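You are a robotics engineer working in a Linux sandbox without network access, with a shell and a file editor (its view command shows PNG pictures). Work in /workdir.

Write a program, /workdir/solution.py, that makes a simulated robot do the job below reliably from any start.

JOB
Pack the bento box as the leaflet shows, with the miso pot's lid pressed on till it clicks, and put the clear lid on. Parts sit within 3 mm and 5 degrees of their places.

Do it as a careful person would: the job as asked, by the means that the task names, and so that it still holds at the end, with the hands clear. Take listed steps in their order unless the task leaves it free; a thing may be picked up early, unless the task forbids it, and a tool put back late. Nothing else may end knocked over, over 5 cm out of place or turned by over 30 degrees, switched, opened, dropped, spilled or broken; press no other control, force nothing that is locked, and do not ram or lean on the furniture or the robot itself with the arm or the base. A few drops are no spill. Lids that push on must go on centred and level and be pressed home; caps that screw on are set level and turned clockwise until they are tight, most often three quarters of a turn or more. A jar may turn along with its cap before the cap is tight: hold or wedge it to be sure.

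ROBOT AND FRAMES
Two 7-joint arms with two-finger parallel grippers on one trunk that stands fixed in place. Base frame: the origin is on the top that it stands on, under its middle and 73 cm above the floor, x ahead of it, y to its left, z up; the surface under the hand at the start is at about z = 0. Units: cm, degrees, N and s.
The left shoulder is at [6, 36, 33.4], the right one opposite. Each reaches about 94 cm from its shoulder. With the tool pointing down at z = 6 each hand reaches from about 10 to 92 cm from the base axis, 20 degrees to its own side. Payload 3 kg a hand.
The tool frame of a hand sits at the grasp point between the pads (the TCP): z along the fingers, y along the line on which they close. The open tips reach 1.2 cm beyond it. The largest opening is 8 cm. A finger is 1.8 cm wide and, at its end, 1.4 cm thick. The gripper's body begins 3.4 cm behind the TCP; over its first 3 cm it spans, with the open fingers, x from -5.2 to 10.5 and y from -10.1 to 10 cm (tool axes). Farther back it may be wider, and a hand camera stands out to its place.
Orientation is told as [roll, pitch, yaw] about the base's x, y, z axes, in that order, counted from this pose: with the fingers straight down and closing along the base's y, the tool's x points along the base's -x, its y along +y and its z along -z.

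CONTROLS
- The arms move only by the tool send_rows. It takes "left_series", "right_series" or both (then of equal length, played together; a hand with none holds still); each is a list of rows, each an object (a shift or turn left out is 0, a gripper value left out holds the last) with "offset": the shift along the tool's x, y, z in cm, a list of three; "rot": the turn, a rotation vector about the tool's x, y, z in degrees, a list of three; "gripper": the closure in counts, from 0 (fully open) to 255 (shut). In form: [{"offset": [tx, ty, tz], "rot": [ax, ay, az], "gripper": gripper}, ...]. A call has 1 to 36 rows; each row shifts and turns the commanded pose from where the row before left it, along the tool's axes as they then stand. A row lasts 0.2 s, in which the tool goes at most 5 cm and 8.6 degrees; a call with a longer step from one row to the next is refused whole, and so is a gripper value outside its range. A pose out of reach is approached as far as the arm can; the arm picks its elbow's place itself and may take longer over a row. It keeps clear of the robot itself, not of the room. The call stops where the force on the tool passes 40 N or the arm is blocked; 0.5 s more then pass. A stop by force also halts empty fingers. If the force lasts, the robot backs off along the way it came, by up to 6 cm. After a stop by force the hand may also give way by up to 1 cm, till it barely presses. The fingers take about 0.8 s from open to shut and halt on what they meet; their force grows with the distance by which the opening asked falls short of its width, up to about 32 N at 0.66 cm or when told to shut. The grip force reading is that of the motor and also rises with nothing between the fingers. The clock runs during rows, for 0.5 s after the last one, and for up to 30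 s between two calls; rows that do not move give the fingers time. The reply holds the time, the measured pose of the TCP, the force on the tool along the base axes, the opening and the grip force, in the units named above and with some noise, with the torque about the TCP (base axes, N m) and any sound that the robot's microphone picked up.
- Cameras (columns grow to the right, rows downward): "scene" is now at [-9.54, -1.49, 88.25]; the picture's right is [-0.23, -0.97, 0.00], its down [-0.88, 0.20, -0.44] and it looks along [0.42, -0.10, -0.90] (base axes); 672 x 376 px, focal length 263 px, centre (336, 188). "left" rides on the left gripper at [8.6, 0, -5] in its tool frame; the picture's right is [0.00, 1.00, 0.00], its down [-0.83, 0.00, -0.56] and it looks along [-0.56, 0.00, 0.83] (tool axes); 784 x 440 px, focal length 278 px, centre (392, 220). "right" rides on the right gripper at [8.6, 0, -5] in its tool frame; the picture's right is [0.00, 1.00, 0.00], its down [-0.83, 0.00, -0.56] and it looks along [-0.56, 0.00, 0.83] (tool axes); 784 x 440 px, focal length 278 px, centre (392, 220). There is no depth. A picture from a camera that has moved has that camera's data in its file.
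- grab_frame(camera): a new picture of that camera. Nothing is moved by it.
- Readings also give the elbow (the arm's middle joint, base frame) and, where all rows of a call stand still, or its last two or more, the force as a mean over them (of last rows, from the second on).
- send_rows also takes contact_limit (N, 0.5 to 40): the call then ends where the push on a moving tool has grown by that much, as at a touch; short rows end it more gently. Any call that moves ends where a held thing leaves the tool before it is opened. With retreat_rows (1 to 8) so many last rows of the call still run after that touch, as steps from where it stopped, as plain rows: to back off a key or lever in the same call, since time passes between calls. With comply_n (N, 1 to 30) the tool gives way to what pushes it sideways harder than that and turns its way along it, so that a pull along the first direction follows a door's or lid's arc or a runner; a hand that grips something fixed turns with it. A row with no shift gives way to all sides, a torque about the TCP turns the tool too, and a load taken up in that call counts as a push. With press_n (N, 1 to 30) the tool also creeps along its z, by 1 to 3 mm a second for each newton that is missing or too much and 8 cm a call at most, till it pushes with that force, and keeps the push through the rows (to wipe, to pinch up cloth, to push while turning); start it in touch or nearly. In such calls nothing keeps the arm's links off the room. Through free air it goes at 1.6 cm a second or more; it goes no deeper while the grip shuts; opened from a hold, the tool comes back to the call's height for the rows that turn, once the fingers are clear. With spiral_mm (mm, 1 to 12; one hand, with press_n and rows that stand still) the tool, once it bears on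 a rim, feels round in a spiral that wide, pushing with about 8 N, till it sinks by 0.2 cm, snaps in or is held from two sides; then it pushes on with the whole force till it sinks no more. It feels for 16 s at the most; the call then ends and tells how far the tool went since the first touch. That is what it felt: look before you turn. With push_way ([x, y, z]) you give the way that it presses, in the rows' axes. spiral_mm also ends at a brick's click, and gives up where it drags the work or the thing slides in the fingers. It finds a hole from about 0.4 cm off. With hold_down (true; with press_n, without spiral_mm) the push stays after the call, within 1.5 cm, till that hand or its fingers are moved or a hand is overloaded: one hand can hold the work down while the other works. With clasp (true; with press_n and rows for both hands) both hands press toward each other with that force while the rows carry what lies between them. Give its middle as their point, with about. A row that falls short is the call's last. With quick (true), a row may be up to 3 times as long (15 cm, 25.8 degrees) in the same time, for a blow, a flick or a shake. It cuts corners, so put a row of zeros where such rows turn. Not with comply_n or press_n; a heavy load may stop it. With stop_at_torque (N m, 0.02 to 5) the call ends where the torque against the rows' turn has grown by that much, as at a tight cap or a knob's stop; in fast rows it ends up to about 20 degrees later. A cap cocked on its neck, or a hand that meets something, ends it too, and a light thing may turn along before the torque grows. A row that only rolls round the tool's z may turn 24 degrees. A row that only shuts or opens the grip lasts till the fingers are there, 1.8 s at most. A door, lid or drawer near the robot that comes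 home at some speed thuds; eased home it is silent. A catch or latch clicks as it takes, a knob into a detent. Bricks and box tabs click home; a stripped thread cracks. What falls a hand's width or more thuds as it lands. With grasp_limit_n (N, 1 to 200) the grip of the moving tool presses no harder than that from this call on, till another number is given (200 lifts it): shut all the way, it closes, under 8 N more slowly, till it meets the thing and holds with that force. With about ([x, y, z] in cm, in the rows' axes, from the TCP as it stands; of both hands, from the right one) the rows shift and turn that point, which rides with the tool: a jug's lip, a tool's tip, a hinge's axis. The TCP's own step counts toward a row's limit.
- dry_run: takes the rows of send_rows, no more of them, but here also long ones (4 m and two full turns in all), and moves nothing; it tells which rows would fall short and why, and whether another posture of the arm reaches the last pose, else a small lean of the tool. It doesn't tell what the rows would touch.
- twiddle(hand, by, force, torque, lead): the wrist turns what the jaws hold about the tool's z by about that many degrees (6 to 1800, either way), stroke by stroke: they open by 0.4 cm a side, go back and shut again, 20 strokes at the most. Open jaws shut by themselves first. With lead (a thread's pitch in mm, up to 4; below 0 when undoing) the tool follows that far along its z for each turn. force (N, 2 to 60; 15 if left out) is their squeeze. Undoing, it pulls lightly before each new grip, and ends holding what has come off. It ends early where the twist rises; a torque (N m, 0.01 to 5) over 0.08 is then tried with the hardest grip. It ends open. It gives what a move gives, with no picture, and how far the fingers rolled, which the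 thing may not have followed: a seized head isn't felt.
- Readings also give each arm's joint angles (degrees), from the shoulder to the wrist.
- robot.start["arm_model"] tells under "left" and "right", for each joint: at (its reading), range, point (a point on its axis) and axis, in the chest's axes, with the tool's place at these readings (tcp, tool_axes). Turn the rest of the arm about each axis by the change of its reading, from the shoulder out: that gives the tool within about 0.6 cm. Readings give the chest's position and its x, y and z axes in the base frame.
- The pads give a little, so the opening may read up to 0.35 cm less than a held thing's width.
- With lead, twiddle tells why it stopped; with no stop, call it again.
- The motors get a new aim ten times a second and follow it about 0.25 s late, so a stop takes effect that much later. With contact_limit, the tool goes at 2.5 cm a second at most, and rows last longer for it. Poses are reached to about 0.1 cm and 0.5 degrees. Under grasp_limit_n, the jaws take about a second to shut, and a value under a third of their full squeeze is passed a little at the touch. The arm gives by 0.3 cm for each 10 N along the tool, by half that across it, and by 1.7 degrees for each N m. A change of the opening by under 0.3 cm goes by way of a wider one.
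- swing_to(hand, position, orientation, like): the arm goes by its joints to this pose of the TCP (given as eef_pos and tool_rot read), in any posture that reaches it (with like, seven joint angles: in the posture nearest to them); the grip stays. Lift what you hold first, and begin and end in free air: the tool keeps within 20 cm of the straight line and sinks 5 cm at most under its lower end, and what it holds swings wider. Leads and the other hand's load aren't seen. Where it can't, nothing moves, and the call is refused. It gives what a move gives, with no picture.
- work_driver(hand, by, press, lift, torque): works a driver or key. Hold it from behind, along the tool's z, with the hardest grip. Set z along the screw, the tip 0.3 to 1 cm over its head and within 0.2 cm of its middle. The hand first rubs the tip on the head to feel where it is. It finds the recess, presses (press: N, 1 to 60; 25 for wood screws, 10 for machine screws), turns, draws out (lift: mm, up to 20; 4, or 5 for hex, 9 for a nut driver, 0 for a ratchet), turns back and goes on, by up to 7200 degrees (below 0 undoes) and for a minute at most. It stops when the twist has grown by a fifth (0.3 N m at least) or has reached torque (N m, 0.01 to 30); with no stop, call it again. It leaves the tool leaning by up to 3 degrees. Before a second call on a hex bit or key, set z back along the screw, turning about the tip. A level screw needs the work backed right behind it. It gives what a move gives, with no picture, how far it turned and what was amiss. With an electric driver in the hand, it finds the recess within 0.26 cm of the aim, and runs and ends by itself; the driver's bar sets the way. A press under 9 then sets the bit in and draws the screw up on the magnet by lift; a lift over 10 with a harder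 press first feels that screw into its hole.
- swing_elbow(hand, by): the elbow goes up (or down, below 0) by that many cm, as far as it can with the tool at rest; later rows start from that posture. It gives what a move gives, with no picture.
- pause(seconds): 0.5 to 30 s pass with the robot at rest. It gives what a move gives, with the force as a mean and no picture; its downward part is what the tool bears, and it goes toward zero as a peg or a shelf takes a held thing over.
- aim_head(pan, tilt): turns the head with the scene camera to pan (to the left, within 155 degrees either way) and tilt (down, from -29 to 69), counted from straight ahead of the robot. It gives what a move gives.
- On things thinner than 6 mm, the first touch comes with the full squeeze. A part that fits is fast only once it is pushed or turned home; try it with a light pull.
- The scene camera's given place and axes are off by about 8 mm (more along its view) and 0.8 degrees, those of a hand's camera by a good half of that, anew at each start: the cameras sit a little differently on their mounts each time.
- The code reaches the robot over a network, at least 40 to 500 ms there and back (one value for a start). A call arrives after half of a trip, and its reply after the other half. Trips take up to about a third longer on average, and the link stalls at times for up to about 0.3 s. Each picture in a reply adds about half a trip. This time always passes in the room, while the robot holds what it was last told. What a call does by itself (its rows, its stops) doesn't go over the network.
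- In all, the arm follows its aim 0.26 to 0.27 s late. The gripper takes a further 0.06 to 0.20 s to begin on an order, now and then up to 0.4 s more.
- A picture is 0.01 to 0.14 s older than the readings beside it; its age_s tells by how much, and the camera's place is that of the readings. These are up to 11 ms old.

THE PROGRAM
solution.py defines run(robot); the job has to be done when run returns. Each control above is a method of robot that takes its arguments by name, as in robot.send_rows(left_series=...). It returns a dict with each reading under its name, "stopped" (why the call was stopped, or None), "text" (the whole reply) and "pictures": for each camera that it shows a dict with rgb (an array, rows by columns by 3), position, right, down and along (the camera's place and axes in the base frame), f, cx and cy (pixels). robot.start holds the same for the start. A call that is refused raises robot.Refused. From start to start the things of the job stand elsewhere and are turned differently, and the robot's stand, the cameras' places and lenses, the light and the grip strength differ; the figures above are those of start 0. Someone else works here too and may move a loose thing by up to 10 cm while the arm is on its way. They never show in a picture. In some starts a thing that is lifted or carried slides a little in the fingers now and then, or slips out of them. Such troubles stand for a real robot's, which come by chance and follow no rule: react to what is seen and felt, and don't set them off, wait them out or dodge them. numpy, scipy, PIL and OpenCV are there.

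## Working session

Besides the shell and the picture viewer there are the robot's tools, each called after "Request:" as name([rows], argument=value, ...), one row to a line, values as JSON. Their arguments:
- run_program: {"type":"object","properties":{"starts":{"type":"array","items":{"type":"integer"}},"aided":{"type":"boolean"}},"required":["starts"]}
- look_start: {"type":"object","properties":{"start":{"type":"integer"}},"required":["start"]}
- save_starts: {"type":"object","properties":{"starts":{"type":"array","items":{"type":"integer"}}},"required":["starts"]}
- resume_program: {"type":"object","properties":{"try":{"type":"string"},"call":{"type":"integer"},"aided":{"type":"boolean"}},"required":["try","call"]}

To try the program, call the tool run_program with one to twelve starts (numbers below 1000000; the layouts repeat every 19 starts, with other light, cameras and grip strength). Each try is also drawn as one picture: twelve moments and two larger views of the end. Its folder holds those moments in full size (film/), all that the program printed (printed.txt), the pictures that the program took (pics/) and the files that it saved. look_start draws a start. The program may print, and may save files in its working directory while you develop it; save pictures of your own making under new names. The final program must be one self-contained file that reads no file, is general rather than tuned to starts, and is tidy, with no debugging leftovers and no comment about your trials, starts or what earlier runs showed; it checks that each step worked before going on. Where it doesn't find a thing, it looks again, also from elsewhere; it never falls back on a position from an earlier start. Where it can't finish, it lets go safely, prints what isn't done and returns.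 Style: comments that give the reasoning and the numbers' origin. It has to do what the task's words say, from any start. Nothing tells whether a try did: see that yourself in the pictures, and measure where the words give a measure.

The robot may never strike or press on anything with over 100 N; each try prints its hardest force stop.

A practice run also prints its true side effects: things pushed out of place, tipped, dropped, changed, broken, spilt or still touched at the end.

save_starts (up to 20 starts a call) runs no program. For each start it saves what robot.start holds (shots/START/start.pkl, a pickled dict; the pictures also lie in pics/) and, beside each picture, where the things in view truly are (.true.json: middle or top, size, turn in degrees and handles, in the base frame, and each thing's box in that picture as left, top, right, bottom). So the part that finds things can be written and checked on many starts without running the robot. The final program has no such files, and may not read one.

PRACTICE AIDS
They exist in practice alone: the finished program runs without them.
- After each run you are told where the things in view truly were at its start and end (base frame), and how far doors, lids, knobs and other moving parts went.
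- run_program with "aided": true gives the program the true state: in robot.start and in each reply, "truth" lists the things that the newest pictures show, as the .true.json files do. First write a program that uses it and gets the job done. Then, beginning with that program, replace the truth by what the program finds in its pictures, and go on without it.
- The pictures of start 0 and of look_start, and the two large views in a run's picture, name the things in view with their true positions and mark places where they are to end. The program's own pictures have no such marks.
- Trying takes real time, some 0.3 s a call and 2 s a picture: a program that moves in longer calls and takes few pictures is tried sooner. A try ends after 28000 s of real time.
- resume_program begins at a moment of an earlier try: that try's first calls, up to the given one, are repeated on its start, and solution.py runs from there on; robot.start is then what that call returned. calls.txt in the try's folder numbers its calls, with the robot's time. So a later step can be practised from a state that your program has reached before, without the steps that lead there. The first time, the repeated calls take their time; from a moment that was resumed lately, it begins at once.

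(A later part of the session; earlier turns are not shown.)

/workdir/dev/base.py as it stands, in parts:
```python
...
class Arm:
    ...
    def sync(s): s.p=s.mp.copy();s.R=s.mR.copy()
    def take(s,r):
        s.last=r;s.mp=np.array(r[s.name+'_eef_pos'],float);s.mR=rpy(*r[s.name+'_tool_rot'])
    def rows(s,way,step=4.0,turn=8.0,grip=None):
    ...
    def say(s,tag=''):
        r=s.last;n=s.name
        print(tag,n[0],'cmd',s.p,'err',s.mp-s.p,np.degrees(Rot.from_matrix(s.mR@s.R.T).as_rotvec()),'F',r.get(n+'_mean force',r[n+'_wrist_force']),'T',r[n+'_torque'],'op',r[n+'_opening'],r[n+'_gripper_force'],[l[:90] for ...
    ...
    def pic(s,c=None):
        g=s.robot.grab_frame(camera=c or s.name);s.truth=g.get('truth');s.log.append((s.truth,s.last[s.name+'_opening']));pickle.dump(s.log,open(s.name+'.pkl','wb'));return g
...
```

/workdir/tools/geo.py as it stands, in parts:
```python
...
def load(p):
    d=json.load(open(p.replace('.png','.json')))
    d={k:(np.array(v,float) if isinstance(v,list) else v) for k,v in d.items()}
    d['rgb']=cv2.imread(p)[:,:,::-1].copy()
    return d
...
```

```bash
cd /workdir; grep -v '^ r cmd.* [0-9.]* $' runs/008*/printed.txt | grep -v '^pause' | sed 's/ T \[[^]]*\]//; s/ err \[[^]]*\] \[[^]]*\]//; s/ box \[[^]]*\] [-0-9.]*$//; s/.right hand.: the force.*//' | cut -c1-150
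```

```text
--- short divider
grip r cmd [ 43.35 -44.59   4.3 ] F [-0.17, -0.14, 0.29] op 0.33 32.4 
  held [44.2, -43.0, 2.9] -118.0 0 [1.0, 4.8]
  held [44.1, -43.1, 8.6] -118.0 0 [6.7, 10.5]
  == short divider in box [-0.04  3.5 ] z [5.2, 9.1] yaw -90.0 tilt 0
down r cmd [32.64 -8.93  3.53] F [0.4, 0.5, -0.8] op 0.35 31.9 ['stopped in row 5 
   bottom at 4.670000000000001
  == short divider in box [0.07 3.8 ] z [4.3, 9.1] yaw -90.0 tilt 3
open r cmd [32.64 -8.89  8.  ] F [-0.06, 0.04, 0.07] op 1.32 0.1 
  == short divider in box [-0.09  0.4 ] z [0.5, 8.6] yaw -90.0 tilt 15
  == short divider in box [-0.09  0.4 ] z [0.5, 8.6] yaw -90.0 tilt 15
--- rice roll
grip r cmd [29.2 25.2  3.8] F [-0.12, 0.02, 0.09] op 5.0 7.5 
  held [29.1, 25.2, 2.3] -84.0 0 [0.8, 3.8]
  held [29.0, 25.2, 8.6] -84.0 0 [7.1, 10.2]
  == rice roll in box [-9.43  4.27] z [5.4, 8.4] yaw 0.0 tilt 0
down r cmd [35.25  0.93  2.97] F [-0.2, -0.6, 1.4] op 5.0 7.1 ['stopped in row 12 
   bottom at 0.5399999999999991
  == rice roll in box [-9.52  4.47] z [0.6, 3.6] yaw 0.0 tilt 0
open r cmd [35.15  0.81  3.51] F [-0.23, 0.55, 0.66] op 5.05 0.1 
  == rice roll in box [-9.53  4.37] z [0.5, 3.5] yaw 0.0 tilt 0
  == rice roll in box [-9.63  4.27] z [0.5, 3.5] yaw 1.0 tilt 0
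--- rice roll
grip r cmd [29.9 18.7  3.8] F [-0.09, -0.13, -0.06] op 4.98 6.5 
  held [30.0, 18.7, 2.3] -84.0 0 [0.8, 3.8]
  held [30.0, 18.8, 8.6] -84.0 0 [7.1, 10.1]
  == rice roll in box [-5.72  4.6 ] z [5.4, 8.4] yaw 0.0 tilt 0
down r cmd [35.28 -2.57  2.83] F [-0.5, 0.1, 1.2] op 4.98 6.3 ['stopped in row 12 
   bottom at 0.6499999999999999
  == rice roll in box [-6.13  4.31] z [0.6, 3.7] yaw 0.0 tilt 0
open r cmd [35.33 -2.43  3.48] F [0.45, 0.09, 1.39] op 5.07 0.1 
  == rice roll in box [-6.03  4.31] z [0.5, 3.5] yaw 0.0 tilt 0
  == rice roll in box [-6.13  4.21] z [0.5, 3.5] yaw 0.0 tilt 0
--- rice roll
grip r cmd [30.7 12.2  3.8] F [-0.15, 0.12, -0.05] op 4.96 6.3 
  held [30.6, 12.2, 2.3] -84.0 0 [0.8, 3.8]
  held [30.6, 12.3, 8.6] -84.0 0 [7.1, 10.1]
  == rice roll in box [-2.32  4.54] z [5.3, 8.3] yaw 0.0 tilt 0
down r cmd [35.46 -6.03  2.87] F [0.6, -0.1, -1.9] op 4.96 6.1 ['stopped in row 12 
   bottom at 0.819999999999999
  == rice roll in box [-2.52  4.34] z [0.8, 3.8] yaw 0.0 tilt 0
open r cmd [35.52 -6.14  3.69] F [-0.99, -0.26, 1.76] op 5.4 0.1 
  == rice roll in box [-2.53  4.24] z [0.5, 3.5] yaw 0.0 tilt 0
  == rice roll in box [-2.53  4.24] z [0.5, 3.5] yaw 0.0 tilt 0
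--- omelette slice
grip r cmd [21.8 17.8  3.4] F [0.09, 0.08, 0.09] op 4.75 8.5 
  held [21.7, 17.8, 2.0] -84.0 0 [0.8, 3.2]
  held [21.8, 17.7, 8.7] -84.0 0 [7.5, 9.9]
  == omelette slice in box [-8.28 -4.56] z [5.5, 7.9] yaw 0.0 tilt 0
down r cmd [26.58 -0.52  2.61] F [-1.4, 0.1, 1.3] op 4.78 8.6 ['stopped in row 12 
   bottom at 0.7000000000000006
  == omelette slice in box [-8.18 -4.46] z [0.7, 3.2] yaw 0.0 tilt 0
open r cmd [26.64 -0.42  3.31] F [0.22, -0.16, 1.06] op 4.84 0.0 
  == omelette slice in box [-8.18 -4.46] z [0.5, 2.9] yaw 0.0 tilt 0
  == omelette slice in box [-8.35 -4.21] z [0.5, 2.9] yaw -1.0 tilt 0
--- omelette slice
grip r cmd [22.5 11.3  3.4] F [-0.1, 0.02, 0.07] op 4.78 8.3 
  held [22.5, 11.3, 2.0] -84.0 0 [0.8, 3.2]
  held [22.5, 11.4, 8.7] -84.0 0 [7.5, 9.9]
  == omelette slice in box [-3.77 -4.67] z [5.3, 7.7] yaw 1.0 tilt 0
down r cmd [26.68 -5.14  2.46] F [2.0, -1.0, 2.1] op 4.76 8.5 ['stopped in row 12 
   bottom at 0.8499999999999992
  == omelette slice in box [-3.65 -4.28] z [0.8, 3.3] yaw 0.0 tilt 0
open r cmd [26.59 -5.21  3.31] F [0.65, -0.17, 1.24] op 4.83 0.1 
  == omelette slice in box [-3.65 -4.28] z [0.5, 2.9] yaw 0.0 tilt 0
  == omelette slice in box [-3.55 -4.28] z [0.5, 2.9] yaw 0.0 tilt 0
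--- green side cup
grip r cmd [41.4  9.5  2.3] F [0.07, 0.0, 0.13] op 4.64 6.1 
  held [41.4, 9.6, 1.0] -74.0 0 [0.0, 2.1]
  held [41.5, 9.5, 8.6] -74.0 0 [7.6, 9.7]
  == green side cup in box [-2.28  4.27] z [5.2, 8.1] yaw 107.0 tilt 9
down r cmd [ 34.27 -21.31   2.45] F [0.2, -0.3, 1.0] op 4.58 4.7 ['stopped in row 16 
   bottom at 3.749999999999999
  == green side cup in box [-2.35  4.21] z [3.8, 6.8] yaw 110.0 tilt 8
open r cmd [ 34.28 -21.27   6.2 ] F [0.18, -0.01, -0.05] op 5.11 0.0 
  == green side cup in box [-2.48  4.28] z [3.5, 5.6] yaw 111.0 tilt 0
  == green side cup in box [-2.48  4.28] z [3.5, 5.6] yaw 111.0 tilt 0
--- orange side cup
grip r cmd [44.4 -5.3  2.3] F [-0.11, -0.18, 0.23] op 4.71 6.4 
  held [44.4, -5.3, 1.0] -86.0 0 [0.0, 2.1]
  held [44.3, -5.4, 8.7] -86.0 0 [7.6, 9.7]
  == orange side cup in box [2.8  4.17] z [6.7, 12.3] yaw 110.0 tilt 69
down r cmd [ 27.54 -39.75   2.26] F [0.1, 0.7, -0.3] op 4.57 5.7 
   bottom at 7.380000000000001
  == orange side cup in box [2.98 4.26] z [6.6, 12.3] yaw 110.0 tilt 69
open r cmd [ 27.54 -39.75   2.26] F [0.05, 0.16, -0.18] op 5.14 0.1 
  == orange side cup in box [3.38 4.34] z [-0.1, 5.4] yaw 109.0 tilt 79
  == orange side cup in box [3.38 4.34] z [-0.1, 5.4] yaw 109.0 tilt 79
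--- cherry tomato
 r cmd [13.8 23.6  3.1] F [0.4, 0.2, 0.2] op 4.43 0.0 ['stopped in row 2 
grip r cmd [ 31.35 -32.17   3.47] F [0.08, -0.06, -0.01] op 0.47 7.5 
  held [13.8, 23.6, 2.1] -84.0 0 [0.8, 3.4]
 r cmd [13.8 23.6 10. ] F [0.0, -0.9, 0.1] op 0.0 21.8 ['stopped in row 26 (right hand): the held thing left the tool; the commanded pose is now th']
  held [13.5, 41.0, 2.1] -97.0 0 [0.8, 3.4]
  == cherry tomato in box [-29.75 -12.12] z [0.8, 3.4] yaw 0.0 tilt 0
down r cmd [25.98  6.17  8.09] F [-0.4, 0.4, -1.1] op 0.0 22.3 
   bottom at -0.07000000000000028
  == cherry tomato in box [-29.75 -12.12] z [0.8, 3.4] yaw 0.0 tilt 0
open r cmd [25.98  6.17  8.09] F [0.15, -0.01, -0.07] op 0.55 0.1 
  == cherry tomato in box [-29.75 -12.12] z [0.8, 3.4] yaw 0.0 tilt 0
  == cherry tomato in box [-29.75 -12.12] z [0.8, 3.4] yaw 0.0 tilt 0
--- meatball
 r cmd [20.8 40.2  3.2] F [1.7, 0.6, 0.8] op 4.57 0.1 ['stopped in row 3 
grip r cmd [23.5  21.34  6.03] F [-0.01, -0.03, 0.02] op 0.01 24.6 
  held [20.8, 40.2, 2.2] -96.0 0 [0.8, 3.6]
  held [20.8, 40.2, 2.2] -96.0 0 [0.8, 3.6]
  == meatball in box [-32.69 -59.73] z [0.8, 3.6] yaw 50.0 tilt 0
down r cmd [ 21.17 -35.21   5.46] F [8.2, 3.2, 0.6] op 0.01 24.5 
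   bottom at 0.9800000000000004
  == meatball in box [-32.75 -59.81] z [0.8, 3.6] yaw 50.0 tilt 0
open r cmd [ 21.17 -35.21   5.46] F [6.14, 1.62, 0.01] op 0.51 0.0 
  == meatball in box [-32.72 -59.59] z [0.8, 3.6] yaw 50.0 tilt 0
  == meatball in box [-31.73 -60.24] z [0.8, 3.6] yaw 51.0 tilt 0
--- sushi roll
 r cmd [12.1 27.8  7.5] F [15.6, 6.9, 2.7] op 4.16 0.1 ['stops so far: 1, the hardest at 46 N', 'stopped in row 3 
 r cmd [12.1 27.8  3.1] F [5.8, 1.8, 0.4] op 3.93 0.1 ['stops so far: 1, the hardest at 46 N', 'stopped in row 2 
grip r cmd [ 30.29 -26.42   6.6 ] F [0.95, 0.57, -0.06] op 0.0 2.5 ['stops so far: 1, the hardest at 46 N']
  held [12.1, 27.8, 2.1] -96.0 0 [0.8, 3.4]
 r cmd [12.1 27.8 10. ] F [-0.4, -0.8, -0.5] op 0.0 2.0 ['stops so far: 1, the hardest at 46 N']
  held [12.1, 27.8, 2.1] -96.0 0 [0.8, 3.4]
 r cmd [ 21.9  -24.11  10.  ] F [-0.2, 0.7, 0.6] op 0.0 3.3 ['stops so far: 1, the hardest at 46 N']
 r cmd [ 21.94 -24.03  13.91] F [-0.41, 0.08, 0.05] op 0.0 2.6 ['stops so far: 1, the hardest at 46 N']
  == sushi roll in box [-21.76 -51.4 ] z [0.8, 3.4] yaw 46.0 tilt 0
down r cmd [ 22.5  -32.88   8.51] F [0.1, -0.9, -0.5] op 0.0 2.8 ['stops so far: 1, the hardest at 46 N']
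   bottom at 4.77
  == sushi roll in box [-21.76 -51.4 ] z [0.8, 3.4] yaw 46.0 tilt 0
open r cmd [ 22.5  -32.88   8.51] F [0.04, -0.13, -0.04] op 0.6 0.1 ['stops so far: 1, the hardest at 46 N']
  == sushi roll in box [-21.76 -51.4 ] z [0.8, 3.4] yaw 46.0 tilt 0
 r cmd [ 22.5  -32.88   8.  ] F [1.0, -0.2, -0.4] op 0.6 0.0 ['stops so far: 1, the hardest at 46 N']
 r cmd [ 22.5  -32.88  13.  ] F [0.0, 0.8, 0.1] op 0.6 0.1 ['stops so far: 1, the hardest at 46 N']
  == sushi roll in box [-21.76 -51.4 ] z [0.8, 3.4] yaw 46.0 tilt 0
--- sushi roll
 r cmd [12.1 27.8 13. ] F [0.2, 0.6, -1.1] op 4.61 0.0 ['stops so far: 1, the hardest at 46 N']
 r cmd [12.1 27.8  7.5] F [0.45, 0.34, -0.91] op 4.61 0.1 ['stops so far: 1, the hardest at 46 N']
 r cmd [12.1 27.8  3.1] F [-0.3, 0.1, -0.6] op 4.61 0.0 ['stops so far: 1, the hardest at 46 N']
grip r cmd [12.1 27.8  3.1] F [0.04, -0.16, 0.04] op 0.0 18.8 ['stops so far: 1, the hardest at 46 N']
  held [12.1, 27.8, 2.1] -96.0 0 [0.8, 3.4]
 r cmd [12.1 27.8 10. ] F [0.0, 0.2, 0.2] op 0.0 18.9 ['stops so far: 1, the hardest at 46 N']
  held [12.1, 27.8, 2.1] -96.0 0 [0.8, 3.4]
 r cmd [ 19.1  -26.25  10.  ] F [-0.7, 0.7, -0.2] op 0.0 18.7 ['stops so far: 1, the hardest at 46 N']
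 r cmd [ 19.1  -26.25  19.23] F [-0.13, -0.59, 0.77] op 0.0 18.6 ['stops so far: 1, the hardest at 46 N']
  == sushi roll in box [-21.76 -51.4 ] z [0.8, 3.4] yaw 46.0 tilt 0
down r cmd [ 23.73 -40.68  13.83] F [-0.9, -0.1, 0.1] op 0.0 19.3 ['stops so far: 1, the hardest at 46 N']
down r cmd [ 23.73 -40.68  13.83] F [-0.7, -0.9, 0.2] op 0.0 19.0 ['stops so far: 1, the hardest at 46 N']
   bottom at 9.909999999999998
  == sushi roll in box [-21.76 -51.4 ] z [0.8, 3.4] yaw 46.0 tilt 0
open r cmd [ 23.73 -40.68  13.83] F [0.07, -0.09, 0.1] op 0.62 0.1 ['stops so far: 1, the hardest at 46 N']
  == sushi roll in box [-21.76 -51.4 ] z [0.8, 3.4] yaw 46.0 tilt 0
 r cmd [ 23.73 -40.68   8.  ] F [0.4, 0.4, 0.5] op 0.62 0.1 ['stops so far: 1, the hardest at 46 N']
 r cmd [ 23.73 -40.68  13.  ] F [-0.4, 0.0, 0.1] op 0.62 0.1 ['stops so far: 1, the hardest at 46 N']
  == sushi roll in box [-21.76 -51.4 ] z [0.8, 3.4] yaw 46.0 tilt 0
--- miso pot
 r cmd [ 43.6 -29.4  13. ] F [0.6, 1.0, 0.03] op 4.41 0.0 ['stops so far: 1, the hardest at 46 N']
 r cmd [ 43.6 -29.4   7.5] F [0.53, 0.05, -0.62] op 4.41 0.1 ['stops so far: 1, the hardest at 46 N']
 r cmd [ 43.6 -29.4   2.1] F [0.0, 0.3, -0.5] op 4.41 0.0 ['stops so far: 1, the hardest at 46 N']
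grip r cmd [ 43.6 -29.4   2.1] F [-0.04, -0.02, -0.14] op 0.0 3.5 ['stops so far: 1, the hardest at 46 N']
  held [43.6, -29.4, 1.3] -27.0 0 [0.0, 2.6]
 r cmd [ 43.6 -29.4  10. ] F [-1.2, 0.2, 0.2] op 0.0 3.3 ['stops so far: 1, the hardest at 46 N']
  held [43.6, -29.4, 1.3] -27.0 0 [0.0, 2.6]
 r cmd [ 16.26 -28.46  10.  ] F [-0.66, -0.43, -0.19] op 0.0 3.0 ['stops so far: 1, the hardest at 46 N']
 r cmd [ 16.26 -28.46  30.45] F [0.21, -0.67, 0.68] op 0.0 2.8 ['stops so far: 1, the hardest at 46 N']
  == miso pot in box [-11.36  13.07] z [0.0, 2.6] yaw 115.0 tilt 0
down r cmd [ 22.79 -47.82  25.05] F [0.1, 0.9, 0.3] op 0.0 2.6 ['stops so far: 1, the hardest at 46 N']
down r cmd [ 22.79 -47.82  25.05] F [-0.3, 0.9, -0.4] op 0.0 3.2 ['stops so far: 1, the hardest at 46 N']
   bottom at 15.55
  == miso pot in box [-11.36  13.07] z [0.0, 2.6] yaw 115.0 tilt 0
open r cmd [ 22.79 -47.82  25.05] F [-0.07, 0.14, -0.24] op 0.6 0.1 ['stops so far: 1, the hardest at 46 N']
  == miso pot in box [-11.36  13.07] z [0.0, 2.6] yaw 115.0 tilt 0
 r cmd [ 22.79 -47.82   8.  ] F [-0.2, -1.3, -0.4] op 0.6 0.1 ['stops so far: 1, the hardest at 46 N']
 r cmd [ 22.79 -47.82  13.  ] F [0.3, -0.3, 0.4] op 0.6 0.1 ['stops so far: 1, the hardest at 46 N']
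  == miso pot in box [-11.36  13.07] z [0.0, 2.6] yaw 115.0 tilt 0
 r cmd [ 42. -16.  14.] F [0.4, -0.1, -0.1] op 0.6 0.1 ['stops so far: 1, the hardest at 46 N']
--- pot lid
 r cmd [ 46.  -15.7  13. ] F [0.13, 0.45, -0.26] op 4.58 0.0 ['stops so far: 1, the hardest at 46 N']
 r cmd [ 46.  -15.7   7.5] F [0.26, 0.17, -0.66] op 4.58 0.1 ['stops so far: 1, the hardest at 46 N']
 r cmd [ 46.  -15.7   1.5] F [0.1, -0.2, 0.8] op 4.58 0.1 ['stops so far: 1, the hardest at 46 N']
grip r cmd [ 46.  -15.7   1.5] F [-0.16, 0.01, -0.01] op 0.0 18.7 ['stops so far: 1, the hardest at 46 N']
  held [46.0, -15.7, 0.6] 103.0 0 [0.0, 1.1]
 r cmd [ 46.  -15.7  10. ] F [0.0, -0.1, -1.0] op 0.0 18.6 ['stops so far: 1, the hardest at 46 N']
  held [46.0, -15.7, 0.6] 103.0 0 [0.0, 1.1]
 r cmd [ 16.26 -28.46  10.  ] F [-0.85, -0.52, 0.13] op 0.0 19.1 ['stops so far: 1, the hardest at 46 N']
 r cmd [ 16.26 -28.46  34.86] F [-0.51, 0.05, 0.59] op 0.0 18.9 ['stops so far: 1, the hardest at 46 N']
  == pot lid in box [-21.69   3.75] z [0.0, 1.1] yaw 245.0 tilt 0
down r cmd [ 22.72 -47.54  31.16] F [0.2, -0.6, -1.0] op 0.0 19.2 ['stops so far: 1, the hardest at 46 N']
down r cmd [ 22.72 -47.54  31.16] F [0.1, 0.9, 0.2] op 0.0 18.8 ['stops so far: 1, the hardest at 46 N']
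   bottom at 21.909999999999997
MISSING pot lid
  == pot lid in box [-21.69   3.75] z [0.0, 1.1] yaw 245.0 tilt 0
open r cmd [ 22.72 -47.54  31.16] F [0.16, 0.06, -0.08] op 0.62 0.1 ['stops so far: 1, the hardest at 46 N']
MISSING pot lid
  == pot lid in box [-21.69   3.75] z [0.0, 1.1] yaw 245.0 tilt 0
 r cmd [ 22.72 -47.54   8.  ] F [1.0, -0.1, -0.6] op 0.62 0.0 ['stops so far: 1, the hardest at 46 N']
 r cmd [ 22.72 -47.54  13.  ] F [0.1, 0.4, -0.4] op 0.62 0.0 ['stops so far: 1, the hardest at 46 N']
  == pot lid in box [-21.69   3.75] z [0.0, 1.1] yaw 245.0 tilt 0
 r cmd [ 25. -35.  18.] F [0.3, -0.4, -0.3] op 0.62 0.0 ['stops so far: 1, the hardest at 46 N']
--- bento lid
 r cmd [ 15.4 -53.1  13. ] F [-0.2, 0.0, 0.3] op 3.0 0.1 ['the right forearm leant on something, up to 14 N', 'stops so far: 2, the hardest at 46 N', 
 r cmd [ 15.4 -53.1   7.5] F [-0.2, 0.0, -0.5] op 3.0 0.0 ['stops so far: 2, the hardest at 46 N']
 r cmd [ 15.4 -53.1   2.8] F [0.6, 0.3, 0.2] op 3.0 0.1 ['stops so far: 2, the hardest at 46 N']
grip r cmd [ 15.4 -53.1   2.8] F [0.18, 0.07, -0.07] op 0.02 24.8 ['stops so far: 2, the hardest at 46 N']
  held [15.4, -53.1, 1.7] -112.0 0 [0.0, 3.3]
 r cmd [ 15.4 -53.1  10. ] F [-0.1, 0.1, -0.7] op 0.02 25.3 ['stops so far: 2, the hardest at 46 N']
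  held [15.4, -53.1, 1.7] -112.0 0 [0.0, 3.3]
 r cmd [ 26.6 -26.1  10. ] F [0.17, 0.92, -0.14] op 0.02 24.4 ['stops so far: 2, the hardest at 46 N']
 r cmd [ 26.6  -26.1   46.97] F [-0.29, -0.77, 0.81] op 0.02 24.9 ['stops so far: 2, the hardest at 46 N']
  == bento lid in box [25.45 14.38] z [0.0, 3.3] yaw 30.0 tilt 0
down r cmd [ 35.03 -51.98  44.17] F [-0.4, 0.5, 0.4] op 0.02 24.7 ['stops so far: 2, the hardest at 46 N']
down r cmd [ 35.03 -51.98  44.17] F [0.0, -0.5, 0.8] op 0.02 24.4 ['stops so far: 2, the hardest at 46 N']
   bottom at 33.870000000000005
  == bento lid in box [25.45 14.38] z [0.0, 3.3] yaw 30.0 tilt 0
open r cmd [ 35.03 -51.98  44.17] F [-0.47, -0.06, -0.22] op 1.51 0.1 ['stops so far: 2, the hardest at 46 N']
  == bento lid in box [25.45 14.38] z [0.0, 3.3] yaw 30.0 tilt 0
 r cmd [ 35.03 -51.98   8.  ] F [0.0, -0.1, -0.2] op 1.51 0.0 ['stops so far: 2, the hardest at 46 N']
 r cmd [ 35.03 -51.98   8.  ] F [-0.1, 0.1, -0.2] op 1.51 0.0 ['stops so far: 2, the hardest at 46 N']
 r cmd [ 35.03 -51.98  13.  ] F [0.2, 0.3, -1.0] op 1.51 0.0 ['stops so far: 2, the hardest at 46 N']
  == bento lid in box [25.45 14.38] z [0.0, 3.3] yaw 30.0 tilt 0
 r cmd [ 32. -12.  22.] F [-0.9, 0.0, -0.4] op 1.51 0.1 ['stops so far: 2, the hardest at 46 N']
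                                                                                                                                                      
```

```bash
cd /workdir; cat > tools/kin.py <<'E'
import pickle, numpy as np
from scipy.spatial.transform import Rotation as Rot
from scipy.optimize import least_squares
M=pickle.load(open('/workdir/shots/0/start.pkl','rb'))['arm_model']
R0=np.diag([-1.,1,-1])
def rpy(r=0,p=0,y=0): return Rot.from_euler('xyz',[r,p,y],degrees=True).as_matrix()@R0
def fk(side,q):
    m=M[side];R=np.eye(3);t=np.zeros(3);pts=[]
    for a,p,ax,qq in zip(m['at'],m['point'],m['axis'],q):
        p=np.array(p);pts.append(R@p+t+[0,0,33.4]);Q=Rot.from_rotvec(np.radians(qq-a)*np.array(ax)/np.linalg.norm(ax)).as_matrix()
        t=t+R@(p-Q@p);R=R@Q
    return R@m['tcp']+t+[0,0,33.4],R@np.array(m['tool_axes']).T,pts
def ik(side,p,R,q0):
    lo,hi=np.array(M[side]['range']).T
    def f(q):
        a,B,_=fk(side,q);return np.r_[a-p,20*Rot.from_matrix(B@R.T).as_rotvec(),(q-q0)*1e-4]
    s=least_squares(f,np.clip(q0,lo+1,hi-1),bounds=(lo,hi));return s.x,np.linalg.norm(s.fun[:6])
E
python3 - <<'E'
import sys; sys.path.insert(0,'tools')
from kin import *
np.set_printoptions(suppress=True,precision=0,linewidth=200)
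q0=np.array(M['right']['at']);rng=np.random.default_rng(0);lo,hi=np.array(M['right']['range']).T
for p,R,n in [((23.9,-36.9,2.8),rpy(0,0,90),'v'),((23.9,-36.9,8),rpy(0,0,90),'v'),((28,-35,8),rpy(0,0,90),'v'),((23.9,-36.9,2.8),rpy(0,20,0),'t20'),((23.9,-36.9,8),rpy(0,25,0),'t25')]:
    q,e=ik('right',np.array(p),R,q0);print(p,n,q,round(e,2),fk('right',q)[2][3])
    k=0
    for i in range(12):
        q,e=ik('right',np.array(p),R,rng.uniform(lo,hi))
        if e<.05 and k<3:k+=1;print('     ',q,'elbow',fk('right',q)[2][3])
for z in (2,6,10,14):
    out=[]
    for r in range(20,34):
        q=q0.copy()
        # planar posture
        def f(x):
            a,B,_=fk('right',[0,x[0],0,x[1],0,x[2],0]);return np.r_[a[0]-6-r,a[2]-z,20*B[0,2]]
        s=least_squares(f,[0,140,50]);out.append(s.x[1])
    print(z,np.array(out))
E
```

```text
(23.9, -36.9, 2.8) v [ -42.   14.   15.  169. -128.    4.   11.] 0.0 [ 19. -45.  62.]
      [  95.  -19. -132.  174. -116.   16.  -11.] elbow [ 14. -51.  61.]
      [  5.  16.   3. 163. 158.  -2. 119.] elbow [ 22. -34.  62.]
      [ -35.   14.   10.  168. -132.    3.   16.] elbow [ 19. -44.  62.]
(23.9, -36.9, 8) v [  74.   17.  -98.  174. -115.  -19.    3.] 0.0 [ 16. -30.  64.]
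      [-116.   -9.   98.  168. -141.  -14.   34.] elbow [ 16. -34.  64.]
      [ -80.   17.   98.  174.  115.  -19. -189.] elbow [ 16. -43.  64.]
      [-47.   5.  52. 165. 162. -13. 113.] elbow [ 16. -37.  64.]
(28, -35, 8) v [ 63. -59. -97. 174. -90.  61. -36.] 2.12 [  1. -64.  49.]
      [  65.   18.  -78.  164. -122.  -21.   22.] elbow [ 18. -29.  63.]
      [-21.   9.  29. 157. 164. -16. 113.] elbow [ 19. -37.  64.]
(23.9, -36.9, 2.8) t20 [-86.  20.  61. 174. -60.  29.  37.] 0.0 [ 14. -50.  62.]
      [ 98.  38. -68. 172.  75.  46. -50.] elbow [ 11. -13.  56.]
      [  15.   30.  -22.  148. -159.  -25. -207.] elbow [ 29. -33.  57.]
      [-114.   63.   70.  171.  -88.   73.   49.] elbow [  1. -66.  45.]
(23.9, -36.9, 8) t25 [ 60. -37. -85. 174. -54.  57.  35.] 0.0 [  4. -56.  59.]
      [115.  38. -93. 174.  54.  56. -38.] elbow [  5. -15.  59.]
      [ 60. -37. -85. 174. -54.  57.  35.] elbow [  4. -56.  59.]
2 [184. 183. 182. 180. 179. 177. 176. 174. 173. 171. 170. 168. 166. 165.]
6 [189. 187. 185. 184. 182. 181. 179. 177. 176. 174. 172. 171. 169. 167.]
10 [192. 190. 188. 186. 184. 183. 181. 179. 177. 176. 174. 172. 170. 169.]
14 [192. 190. 188. 186. 185. 183. 181. 179. 178. 176. 174. 172. 171. 169.]
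```

```bash
cd /workdir; cat dev/base.py - > solution.py <<'E'
def run(robot):
    A=Arm(robot,'right');L=Arm(robot,'left')
    L.go([((35,62,40),R0)])
    def dry(way):
        p,R=A.p,A.R;rows=[]
        for q,Q in way:
            rows.append({'offset':(R.T@(np.array(q)-p)).tolist(),'rot':np.degrees(Rot.from_matrix(R.T@Q).as_rotvec()).tolist()});p,R=np.array(q),Q
        t=time.time();r=robot.dry_run(right_series=rows);print('DRY',way[-1][0],round(time.time()-t,1),{k:v for k,v in r.items() if v})
    def go(way):
        A.go(way);print('    q',A.last['right_joint angles'],A.last['right_elbow'],A.last['clock'])
        if np.linalg.norm(A.p-A.mp)>.5:A.sync()
    Q=rpy(0,0,90)
    go([((40,-15,27),R0),((35,-10,12),Q)])
    for p in [(26,-17,9),(26,-20,9),(26,-23.7,9),(26,-23.7,3),(23,-25,9),(23,-33,9)]: dry([(p,Q)])
    dry([((26,-23.7,9),rpy(-20,0,90))]);dry([((26,-23.7,9),rpy(0,-20,90))]);dry([((26,-23.7,9),rpy(0,20,90))])
    for p in [(26,-17,9),(26,-20,9),(26,-23.7,9),(26,-23.7,6.5),(24,-24,9),(35,-10,12)]: go([(p,Q)])
    go([((36,-25,14),rpy(0,35,0))])
    for t in (20,30,35,45):
        dry([((23,-36,9),rpy(0,t,0)),((23,-36,3),rpy(0,t,0))])
    go([((23,-36,9),rpy(0,35,0))]);go([((23,-36,6),rpy(0,35,0))]);go([((35,-10,14),Q)])
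    for p,t in [((41,33,8),0),((27.4,41.6,8),0),((27.4,41.6,8),-15),((35.6,42.2,8),-22),((20,41,8),-10)]: dry([(p,rpy(0,t,90))])
    go([((41,33,9),Q)]);go([((35.6,42.2,9),rpy(0,-22,90))]);go([((27.4,41.6,9),rpy(0,-15,90))]);go([((22,41,9),rpy(0,-10,90))])
    print(' '*1500)
E
```

```text
(no output)
```

Request:
run_program(starts=[17])

```text
start 17: the program ran to its end; ended at 33 s after 34 calls; force stops 0; side effects: none; picture: runs/009_start17/film.png
truly, at the start (base frame, cm): bento box middle [30.6, -14.1, 2.4], turned -92.0 degrees; long divider middle [52.1, -47.0, 2.9], turned -120.0 degrees; short divider middle [49.0, -45.3, 2.9], turned -120.0 degrees; rice roll middle [32.5, 20.5, 2.3], turned -103.0 degrees; rice roll middle [31.0, 14.2, 2.3], turned -103.0 degrees; rice roll middle [29.6, 7.8, 2.3], turned -103.0 degrees; omelette slice middle [23.0, 16.0, 2.0], turned -103.0 degrees; omelette slice middle [21.6, 9.7, 2.0], turned -103.0 degrees; sushi roll middle [15.9, 17.6, 2.1], turned -103.0 degrees; sushi roll middle [14.5, 11.3, 2.1], turned -103.0 degrees; cherry tomato middle [17.4, 24.1, 2.1], turned -103.0 degrees; meatball middle [24.5, 22.5, 2.2], turned -103.0 degrees; green side cup middle [45.2, -2.8, 1.0], turned -93.0 degrees; orange side cup middle [45.3, -10.7, 1.0], turned -103.0 degrees; miso pot middle [43.7, -19.7, 1.3], turned -66.0 degrees; bento lid middle [30.2, -44.9, 1.7], turned -90.0 degrees
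truly, at the end (base frame, cm): bento box middle [30.6, -14.1, 2.4], turned -92.0 degrees; long divider middle [52.1, -47.0, 2.9], turned -120.0 degrees; short divider middle [49.0, -45.3, 2.9], turned -120.0 degrees; omelette slice middle [23.0, 16.0, 2.0], turned -103.0 degrees; omelette slice middle [21.6, 9.7, 2.0], turned -103.0 degrees; sushi roll middle [15.9, 17.6, 2.1], turned -103.0 degrees; sushi roll middle [14.5, 11.3, 2.1], turned -103.0 degrees; cherry tomato middle [17.4, 24.1, 2.1], turned -103.0 degrees; meatball middle [24.5, 22.5, 2.2], turned -103.0 degrees; bento lid middle [30.2, -44.9, 1.7], turned -90.0 degrees; pot lid middle [44.9, -31.5, 0.6], turned 88.0 degrees; prep board middle [23.8, 16.3, 0.4], turned -103.0 degrees; cup divider middle [33.8, 73.5, 6.3], turned -90.0 degrees; divider rack middle [33.8, 73.5, 2.0], turned -90.0 degrees; cutlery cup middle [34.8, 84.0, 4.5], turned -90.0 degrees; prong holder middle [46.3, 82.5, 1.0], turned -90.0 degrees
hes the last pose from here)", 'right hand would fall short': "row 1 (row 1: the arm would meet the robot's body; short by 13.6 cm and 3.0 degrees; no clear posture reaches the last pose from here)"}
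 r cmd [41. 33.  9.] err [ 0.06  0.12 -0.25] [-0.6  0.   0. ] F [0.3, 0.2, 0.1] T [-0.02, 0.01, -0.02] op 8.01 0.0 
    q [-89.2, -75.0, 124.1, 56.5, 56.8, 72.5, -45.7] [12.4, -3.88, 37.25] 28.3
 r cmd [35.6 42.2  9. ] err [-0.02  0.04 -0.12] [-0.3   0.09  0.04] F [-0.5, 0.5, -0.2] T [-0.01, 0.05, 0.02] op 8.01 0.1 
    q [-88.0, -73.5, 135.0, 56.9, 65.8, 49.7, -48.1] [10.81, -4.05, 36.93] 29.9
 r cmd [27.4 41.6  9. ] err [ 4.38  0.37 -0.18] [ 3.7 -0.  -0. ] F [-0.3, 0.6, -0.1] T [0.02, 0.01, -0.03] op 8.01 0.0 
    q [-98.2, -62.2, 163.2, 64.2, 30.8, 39.9, -35.1] [12.98, -5.08, 40.95] 31.6
 r cmd [22. 41.  9.] err [ 9.83  0.96 -0.19] [ 8.6   0.09 -0.08] F [0.0, -0.9, -0.1] T [0.03, -0.02, -0.01] op 8.01 0.2 
    q [-98.2, -62.3, 163.2, 64.1, 30.9, 39.9, -35.2] [12.98, -5.08, 40.95] 32.5
```

```bash
cd /workdir; cat runs/009*/printed.txt | sed 's/ F \[.* op [0-9. ]*//' | cut -c1-420
```

```text
 l cmd [35. 62. 40.] err [-0.18 -0.05 -0.12] [-0.2 -0.1 -0. ]
 r cmd [ 35. -10.  12.] err [-0.03 -0.08 -0.11] [-0.1  0.1  0.4]
    q [28.3, -0.5, 13.6, 158.3, 0.2, 22.3, -48.7] [11.76, -30.51, 65.22] 7.3
DRY (26, -17, 9) 0.7 {'text': 'every row is in reach'}
DRY (26, -20, 9) 0.4 {'text': 'every row is in reach'}
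DRY (26, -23.7, 9) 0.4 {'text': 'right hand would fall short: row 1 (row 1: joint 4 at its end (1 is at the shoulder); short by 2.2 cm and 0.0 degrees; another posture of the arm reaches the last pose)', 'right hand would fall short': 'row 1 (row 1: joint 4 at its end (1 is at the shoulder); short by 2.2 cm and 0.0 degrees; another posture of the arm reaches the last pose)'}
DRY (26, -23.7, 3) 0.2 {'text': 'every row is in reach'}
DRY (23, -25, 9) 0.4 {'text': 'right hand would fall short: row 1 (row 1: joint 4 at its end (1 is at the shoulder); short by 5.8 cm and 0.0 degrees; another posture of the arm reaches the last pose)', 'right hand would fall short': 'row 1 (row 1: joint 4 at its end (1 is at the shoulder); short by 5.8 cm and 0.0 degrees; another posture of the arm reaches the last pose)'}
DRY (23, -33, 9) 0.5 {'text': 'right hand would fall short: row 1 (row 1: joint 4 at its end (1 is at the shoulder); short by 11.5 cm and 0.0 degrees; no clear posture reaches the last pose from here; it does with the tool turned by [0.0, 30.0, 0.0] degrees about the base axes)', 'right hand would fall short': 'row 1 (row 1: joint 4 at its end (1 is at the shoulder); short by 11.5 cm and 0.0 degrees; no clear posture
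DRY (26, -23.7, 9) 0.2 {'text': 'every row is in reach'}
DRY (26, -23.7, 9) 0.4 {'text': 'right hand would fall short: row 1 (row 1: joint 4 at its end (1 is at the shoulder); short by 4.7 cm and 6.0 degrees; another posture of the arm reaches the last pose)', 'right hand would fall short': 'row 1 (row 1: joint 4 at its end (1 is at the shoulder); short by 4.7 cm and 6.0 degrees; another posture of the arm reaches the last pose)'}
DRY (26, -23.7, 9) 0.4 {'text': 'every row is in reach'}
 r cmd [ 26. -17.   9.] err [-0.06 -0.13 -0.13] [ 0.1 -0.1  0.1]
    q [-12.0, -15.9, 73.4, 173.8, 55.7, 18.5, -83.6] [1.23, -26.67, 64.16] 10.6
 r cmd [ 26. -20.   9.] err [ 0.18 -0.22 -0.17] [ 0.2 -0.2  0.1]
    q [-21.6, -38.5, 87.5, 173.8, 80.2, 39.1, -102.1] [-9.27, -21.31, 58.3] 11.6
 r cmd [ 26.  -23.7   9. ] err [ 0.16  3.06 -0.18] [ 0.1 -0.1  0.1]
    q [-22.1, -51.3, 91.2, 173.8, 86.4, 51.3, -104.4] [-13.88, -19.13, 53.19] 12.6
 r cmd [ 26.  -23.7   6.5] err [0.35 2.4  1.73] [ 0.1 -0.1  0.1]
    q [-24.5, -50.5, 93.1, 173.8, 88.2, 50.3, -106.8] [-13.1, -18.5, 53.0] 13.5
 r cmd [ 24. -24.   9.] err [ 2.3   2.72 -0.77] [0.2 0.2 0.1]
    q [-24.2, -55.7, 94.2, 173.7, 90.0, 55.7, -106.8] [-14.89, -17.49, 50.57] 14.3
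 r cmd [ 35. -10.  12.] err [ 0.12 -0.18  0.05] [-0.4 -0.   0.1]
    q [-41.3, -58.8, 93.3, 151.3, 76.0, 61.4, -98.1] [-9.1, -11.95, 49.42] 15.7
 r cmd [ 36. -25.  14.] err [ 0.01  0.15 -0.08] [-0.33 -0.2  -0.17]
    q [-75.7, -56.8, 92.7, 142.4, 52.1, 92.9, -28.2] [7.37, -8.01, 50.27] 18.8
DRY (23, -36, 3) 0.9 {'text': "right hand would fall short: row 1, 2 (row 1: the arm would meet the robot's body; short by 2.1 cm and 2.0 degrees; no clear posture reaches the last pose from here; it does with the tool turned by [-10.0, 11.0, 4.0] degrees about the base axes)", 'right hand would fall short': "row 1, 2 (row 1: the arm would meet the robot's body; short by 2.1 cm and 2.0 degrees; no clear posture reach
DRY (23, -36, 3) 0.2 {'text': 'every row is in reach'}
DRY (23, -36, 3) 0.2 {'text': 'every row is in reach'}
DRY (23, -36, 3) 0.2 {'text': 'every row is in reach'}
 r cmd [ 23. -36.   9.] err [ 0.07  0.05 -0.06] [-0.08 -0.3  -0.04]
    q [-69.4, -57.5, 94.5, 167.8, 58.4, 80.3, -44.3] [4.38, -7.61, 49.85] 21.0
 r cmd [ 23. -36.   6.] err [-0.08  0.2  -0.1 ] [-0.16  0.    0.01]
    q [-75.0, -56.2, 103.5, 166.4, 63.7, 76.1, -45.3] [6.77, -7.45, 49.16] 21.8
 r cmd [ 35. -10.  14.] err [ 0.01 -0.09 -0.02] [-0.3  0.   0. ]
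    q [-38.7, -50.3, 89.3, 152.2, 68.0, 55.9, -94.2] [-7.93, -14.26, 53.51] 24.9
DRY (41, 33, 8) 0.7 {'text': 'every row is in reach'}
DRY (27.4, 41.6, 8) 0.5 {'text': 'every row is in reach'}
DRY (27.4, 41.6, 8) 0.5 {'text': 'every row is in reach'}
DRY (35.6, 42.2, 8) 0.3 {'text': 'every row is in reach'}
DRY (20, 41, 8) 0.6 {'text': "right hand would fall short: row 1 (row 1: the arm would meet the robot's body; short by 13.6 cm and 3.0 degrees; no clear posture reaches the last pose from here)", 'right hand would fall short': "row 1 (row 1: the arm would meet the robot's body; short by 13.6 cm and 3.0 degrees; no clear posture reaches the last pose from here)"}
 r cmd [41. 33.  9.] err [ 0.06  0.12 -0.25] [-0.6  0.   0. ]
    q [-89.2, -75.0, 124.1, 56.5, 56.8, 72.5, -45.7] [12.4, -3.88, 37.25] 28.3
 r cmd [35.6 42.2  9. ] err [-0.02  0.04 -0.12] [-0.3   0.09  0.04]
    q [-88.0, -73.5, 135.0, 56.9, 65.8, 49.7, -48.1] [10.81, -4.05, 36.93] 29.9
 r cmd [27.4 41.6  9. ] err [ 4.38  0.37 -0.18] [ 3.7 -0.  -0. ]
    q [-98.2, -62.2, 163.2, 64.2, 30.8, 39.9, -35.1] [12.98, -5.08, 40.95] 31.6
 r cmd [22. 41.  9.] err [ 9.83  0.96 -0.19] [ 8.6   0.09 -0.08]
    q [-98.2, -62.3, 163.2, 64.1, 30.9, 39.9, -35.2] [12.98, -5.08, 40.95] 32.5
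                                                                                                                                                                                                                                                                                                                                                                                                                                    
```

```bash
cd /workdir; cat dev/base.py - > solution.py <<'E'
def run(robot):
    A=Arm(robot,'right');L=Arm(robot,'left')
    def dry(way,A=A):
        p,R=A.p,A.R;rows=[]
        for q,Q in way:
            rows.append({'offset':(R.T@(np.array(q)-p)).tolist(),'rot':np.degrees(Rot.from_matrix(R.T@Q).as_rotvec()).tolist()});p,R=np.array(q),Q
        r=robot.dry_run(**{A.name+'_series':rows});print('DRY',way[-1][0],r['text'][28:])
    def go(way,A=A):
        A.go(way);print('    q',A.last[A.name+'_joint angles'],A.last[A.name+'_elbow'],A.last['clock'])
        if np.linalg.norm(A.p-A.mp)>.5:A.sync()
    Q=rpy(0,0,90)
    go([((36,64,40),R0)],L)
    go([((38,0,32),R0),((35,0,12),Q)])
    go([((26,-19,9),Q)]);go([((35,0,12),Q)])
    r=robot.swing_elbow(hand='right',by=20);A.take(r);A.say('elbow');print(r['right_joint angles'],r['right_elbow'],r['clock'])
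    for p,t in [((27.4,41.6,8),0),((27.4,41.6,3),0),((27.4,41.6,3),-15),((35.6,42.2,3),-22),((20,41,3),0),((20,41,3),-15),((14,24,3),0),((16,30,3),0),((14,11,3),0),((18,35,3),0)]: dry([((30,p[1]*.7,10),Q),(p,rpy(0,t,90))])
    dry([((30,30,10),rpy(0,0,180)),((20,41,3),rpy(0,0,180))])
    go([((27.4,41.6,9),rpy(0,-15,90))]);go([((20,41,9),rpy(0,-10,90))]);go([((20,41,6),rpy(0,-10,90))]);go([((15,24,8),Q)]);go([((14,11,8),Q)]);go([((35,0,12),Q)])
    A.pic('scene')
    go([((36,-45,35),R0)])
    go([((45,40,20),R0)],L)
    for p,t in [((27.4,41.6,8),0),((27.4,41.6,3),0),((27.4,41.6,8),15),((20,41,3),25),((20,41,8),35),((35.6,42.2,8),0)]: dry([(p,rpy(0,t,0))],L)
    go([((35,0,14),rpy(0,0,-90))],L)
    for p,t in [((23.2,-26.7,3),0),((23.1,-33,3),0),((23.9,-36.9,3),0),((30,-45,3),-22)]: dry([((30,p[1],10),rpy(0,0,-90)),(p,rpy(0,t,-90))],L)
    print(' '*1500)
E
```

```text
(no output)
```

Request:
run_program(starts=[10], aided=true)

```text
start 10: the program ran to its end; ended at 33 s after 36 calls; force stops 0; side effects: none; picture: runs/010_start10/film.png
truly, at the start (base frame, cm): bento box middle [29.0, 5.7, 2.4], turned -82.0 degrees; long divider middle [45.5, -22.7, 2.9], turned -84.0 degrees; short divider middle [41.9, -23.0, 2.9], turned -84.0 degrees; rice roll middle [35.6, 42.2, 2.3], turned -84.0 degrees; rice roll middle [36.3, 35.8, 2.3], turned -84.0 degrees; rice roll middle [36.9, 29.3, 2.3], turned -84.0 degrees; omelette slice middle [28.1, 34.9, 2.0], turned -84.0 degrees; omelette slice middle [28.8, 28.5, 2.0], turned -84.0 degrees; sushi roll middle [20.8, 34.2, 2.1], turned -84.0 degrees; sushi roll middle [21.5, 27.7, 2.1], turned -84.0 degrees; meatball middle [27.4, 41.6, 2.2], turned -84.0 degrees; green side cup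 middle [46.4, 19.3, 1.0], turned -107.0 degrees; orange side cup middle [46.2, 10.0, 1.0], turned -85.0 degrees; miso pot middle [44.3, 2.8, 1.3], turned -92.0 degrees; bento lid middle [23.2, -26.7, 1.7], turned -96.0 degrees; pot lid middle [46.8, -3.1, 0.6], turned 120.0 degrees
truly, at the end (base frame, cm): bento box middle [29.0, 5.7, 2.4], turned -82.0 degrees; long divider middle [45.5, -22.7, 2.9], turned -84.0 degrees; short divider middle [41.9, -23.0, 2.9], turned -84.0 degrees; rice roll middle [35.6, 42.2, 2.3], turned -84.0 degrees; rice roll middle [36.3, 35.8, 2.3], turned -84.0 degrees; rice roll middle [36.9, 29.3, 2.3], turned -84.0 degrees; omelette slice middle [28.1, 34.9, 2.0], turned -84.0 degrees; omelette slice middle [28.8, 28.5, 2.0], turned -84.0 degrees; sushi roll middle [20.8, 34.2, 2.1], turned -84.0 degrees; sushi roll middle [21.5, 27.7, 2.1], turned -84.0 degrees; cherry tomato middle [20.1, 40.8, 2.1], turned -84.0 degrees; meatball middle [27.4, 41.6, 2.2], turned -84.0 degrees; green side cup middle [46.4, 19.3, 1.0], turned -107.0 degrees; orange side cup middle [46.2, 10.0, 1.0], turned -85.0 degrees; miso pot middle [44.3, 2.8, 1.3], turned -92.0 degrees; bento lid middle [23.2, -26.7, 1.7], turned -96.0 degrees
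 it does with the tool turned by [-10.0, 11.0, 4.0] degrees about the base axes)
DRY (20, 41, 8) 
DRY (35.6, 42.2, 8) 
 l cmd [35.  0. 14.] err [-0.15 -0.11  0.11] [-0.2  0.1 -0.1] F [-0.2, -0.3, 0.3] T [0.0, 0.04, 0.02] op 8.02 0.1 ['hardest press of base, trunk or arm so far: 62 N', 'stops so far: 1']
    q [47.9, 5.4, 3.4, 144.9, -0.3, 29.6, -38.5] [12.99, 27.47, 64.21] 32.5
DRY (23.2, -26.7, 3) row 1, 2 (row 1: the arm would meet the other arm; short by 24.2 cm and 0.0 degrees; another posture of the arm reaches the last pose)
DRY (23.1, -33, 3) row 1, 2 (row 1: the arm would meet the other arm; short by 30.3 cm and 0.0 degrees; no clear posture reaches the last pose from here)
DRY (23.9, -36.9, 3) row 1, 2 (row 1: the arm would meet the other arm; short by 34.2 cm and 0.0 degrees; no clear posture reaches the last pose from here)
DRY (30, -45, 3) row 1, 2 (row 1: the arm would meet the other arm; short by 42.2 cm and 0.0 degrees; no clear posture reaches the last pose from here)
```

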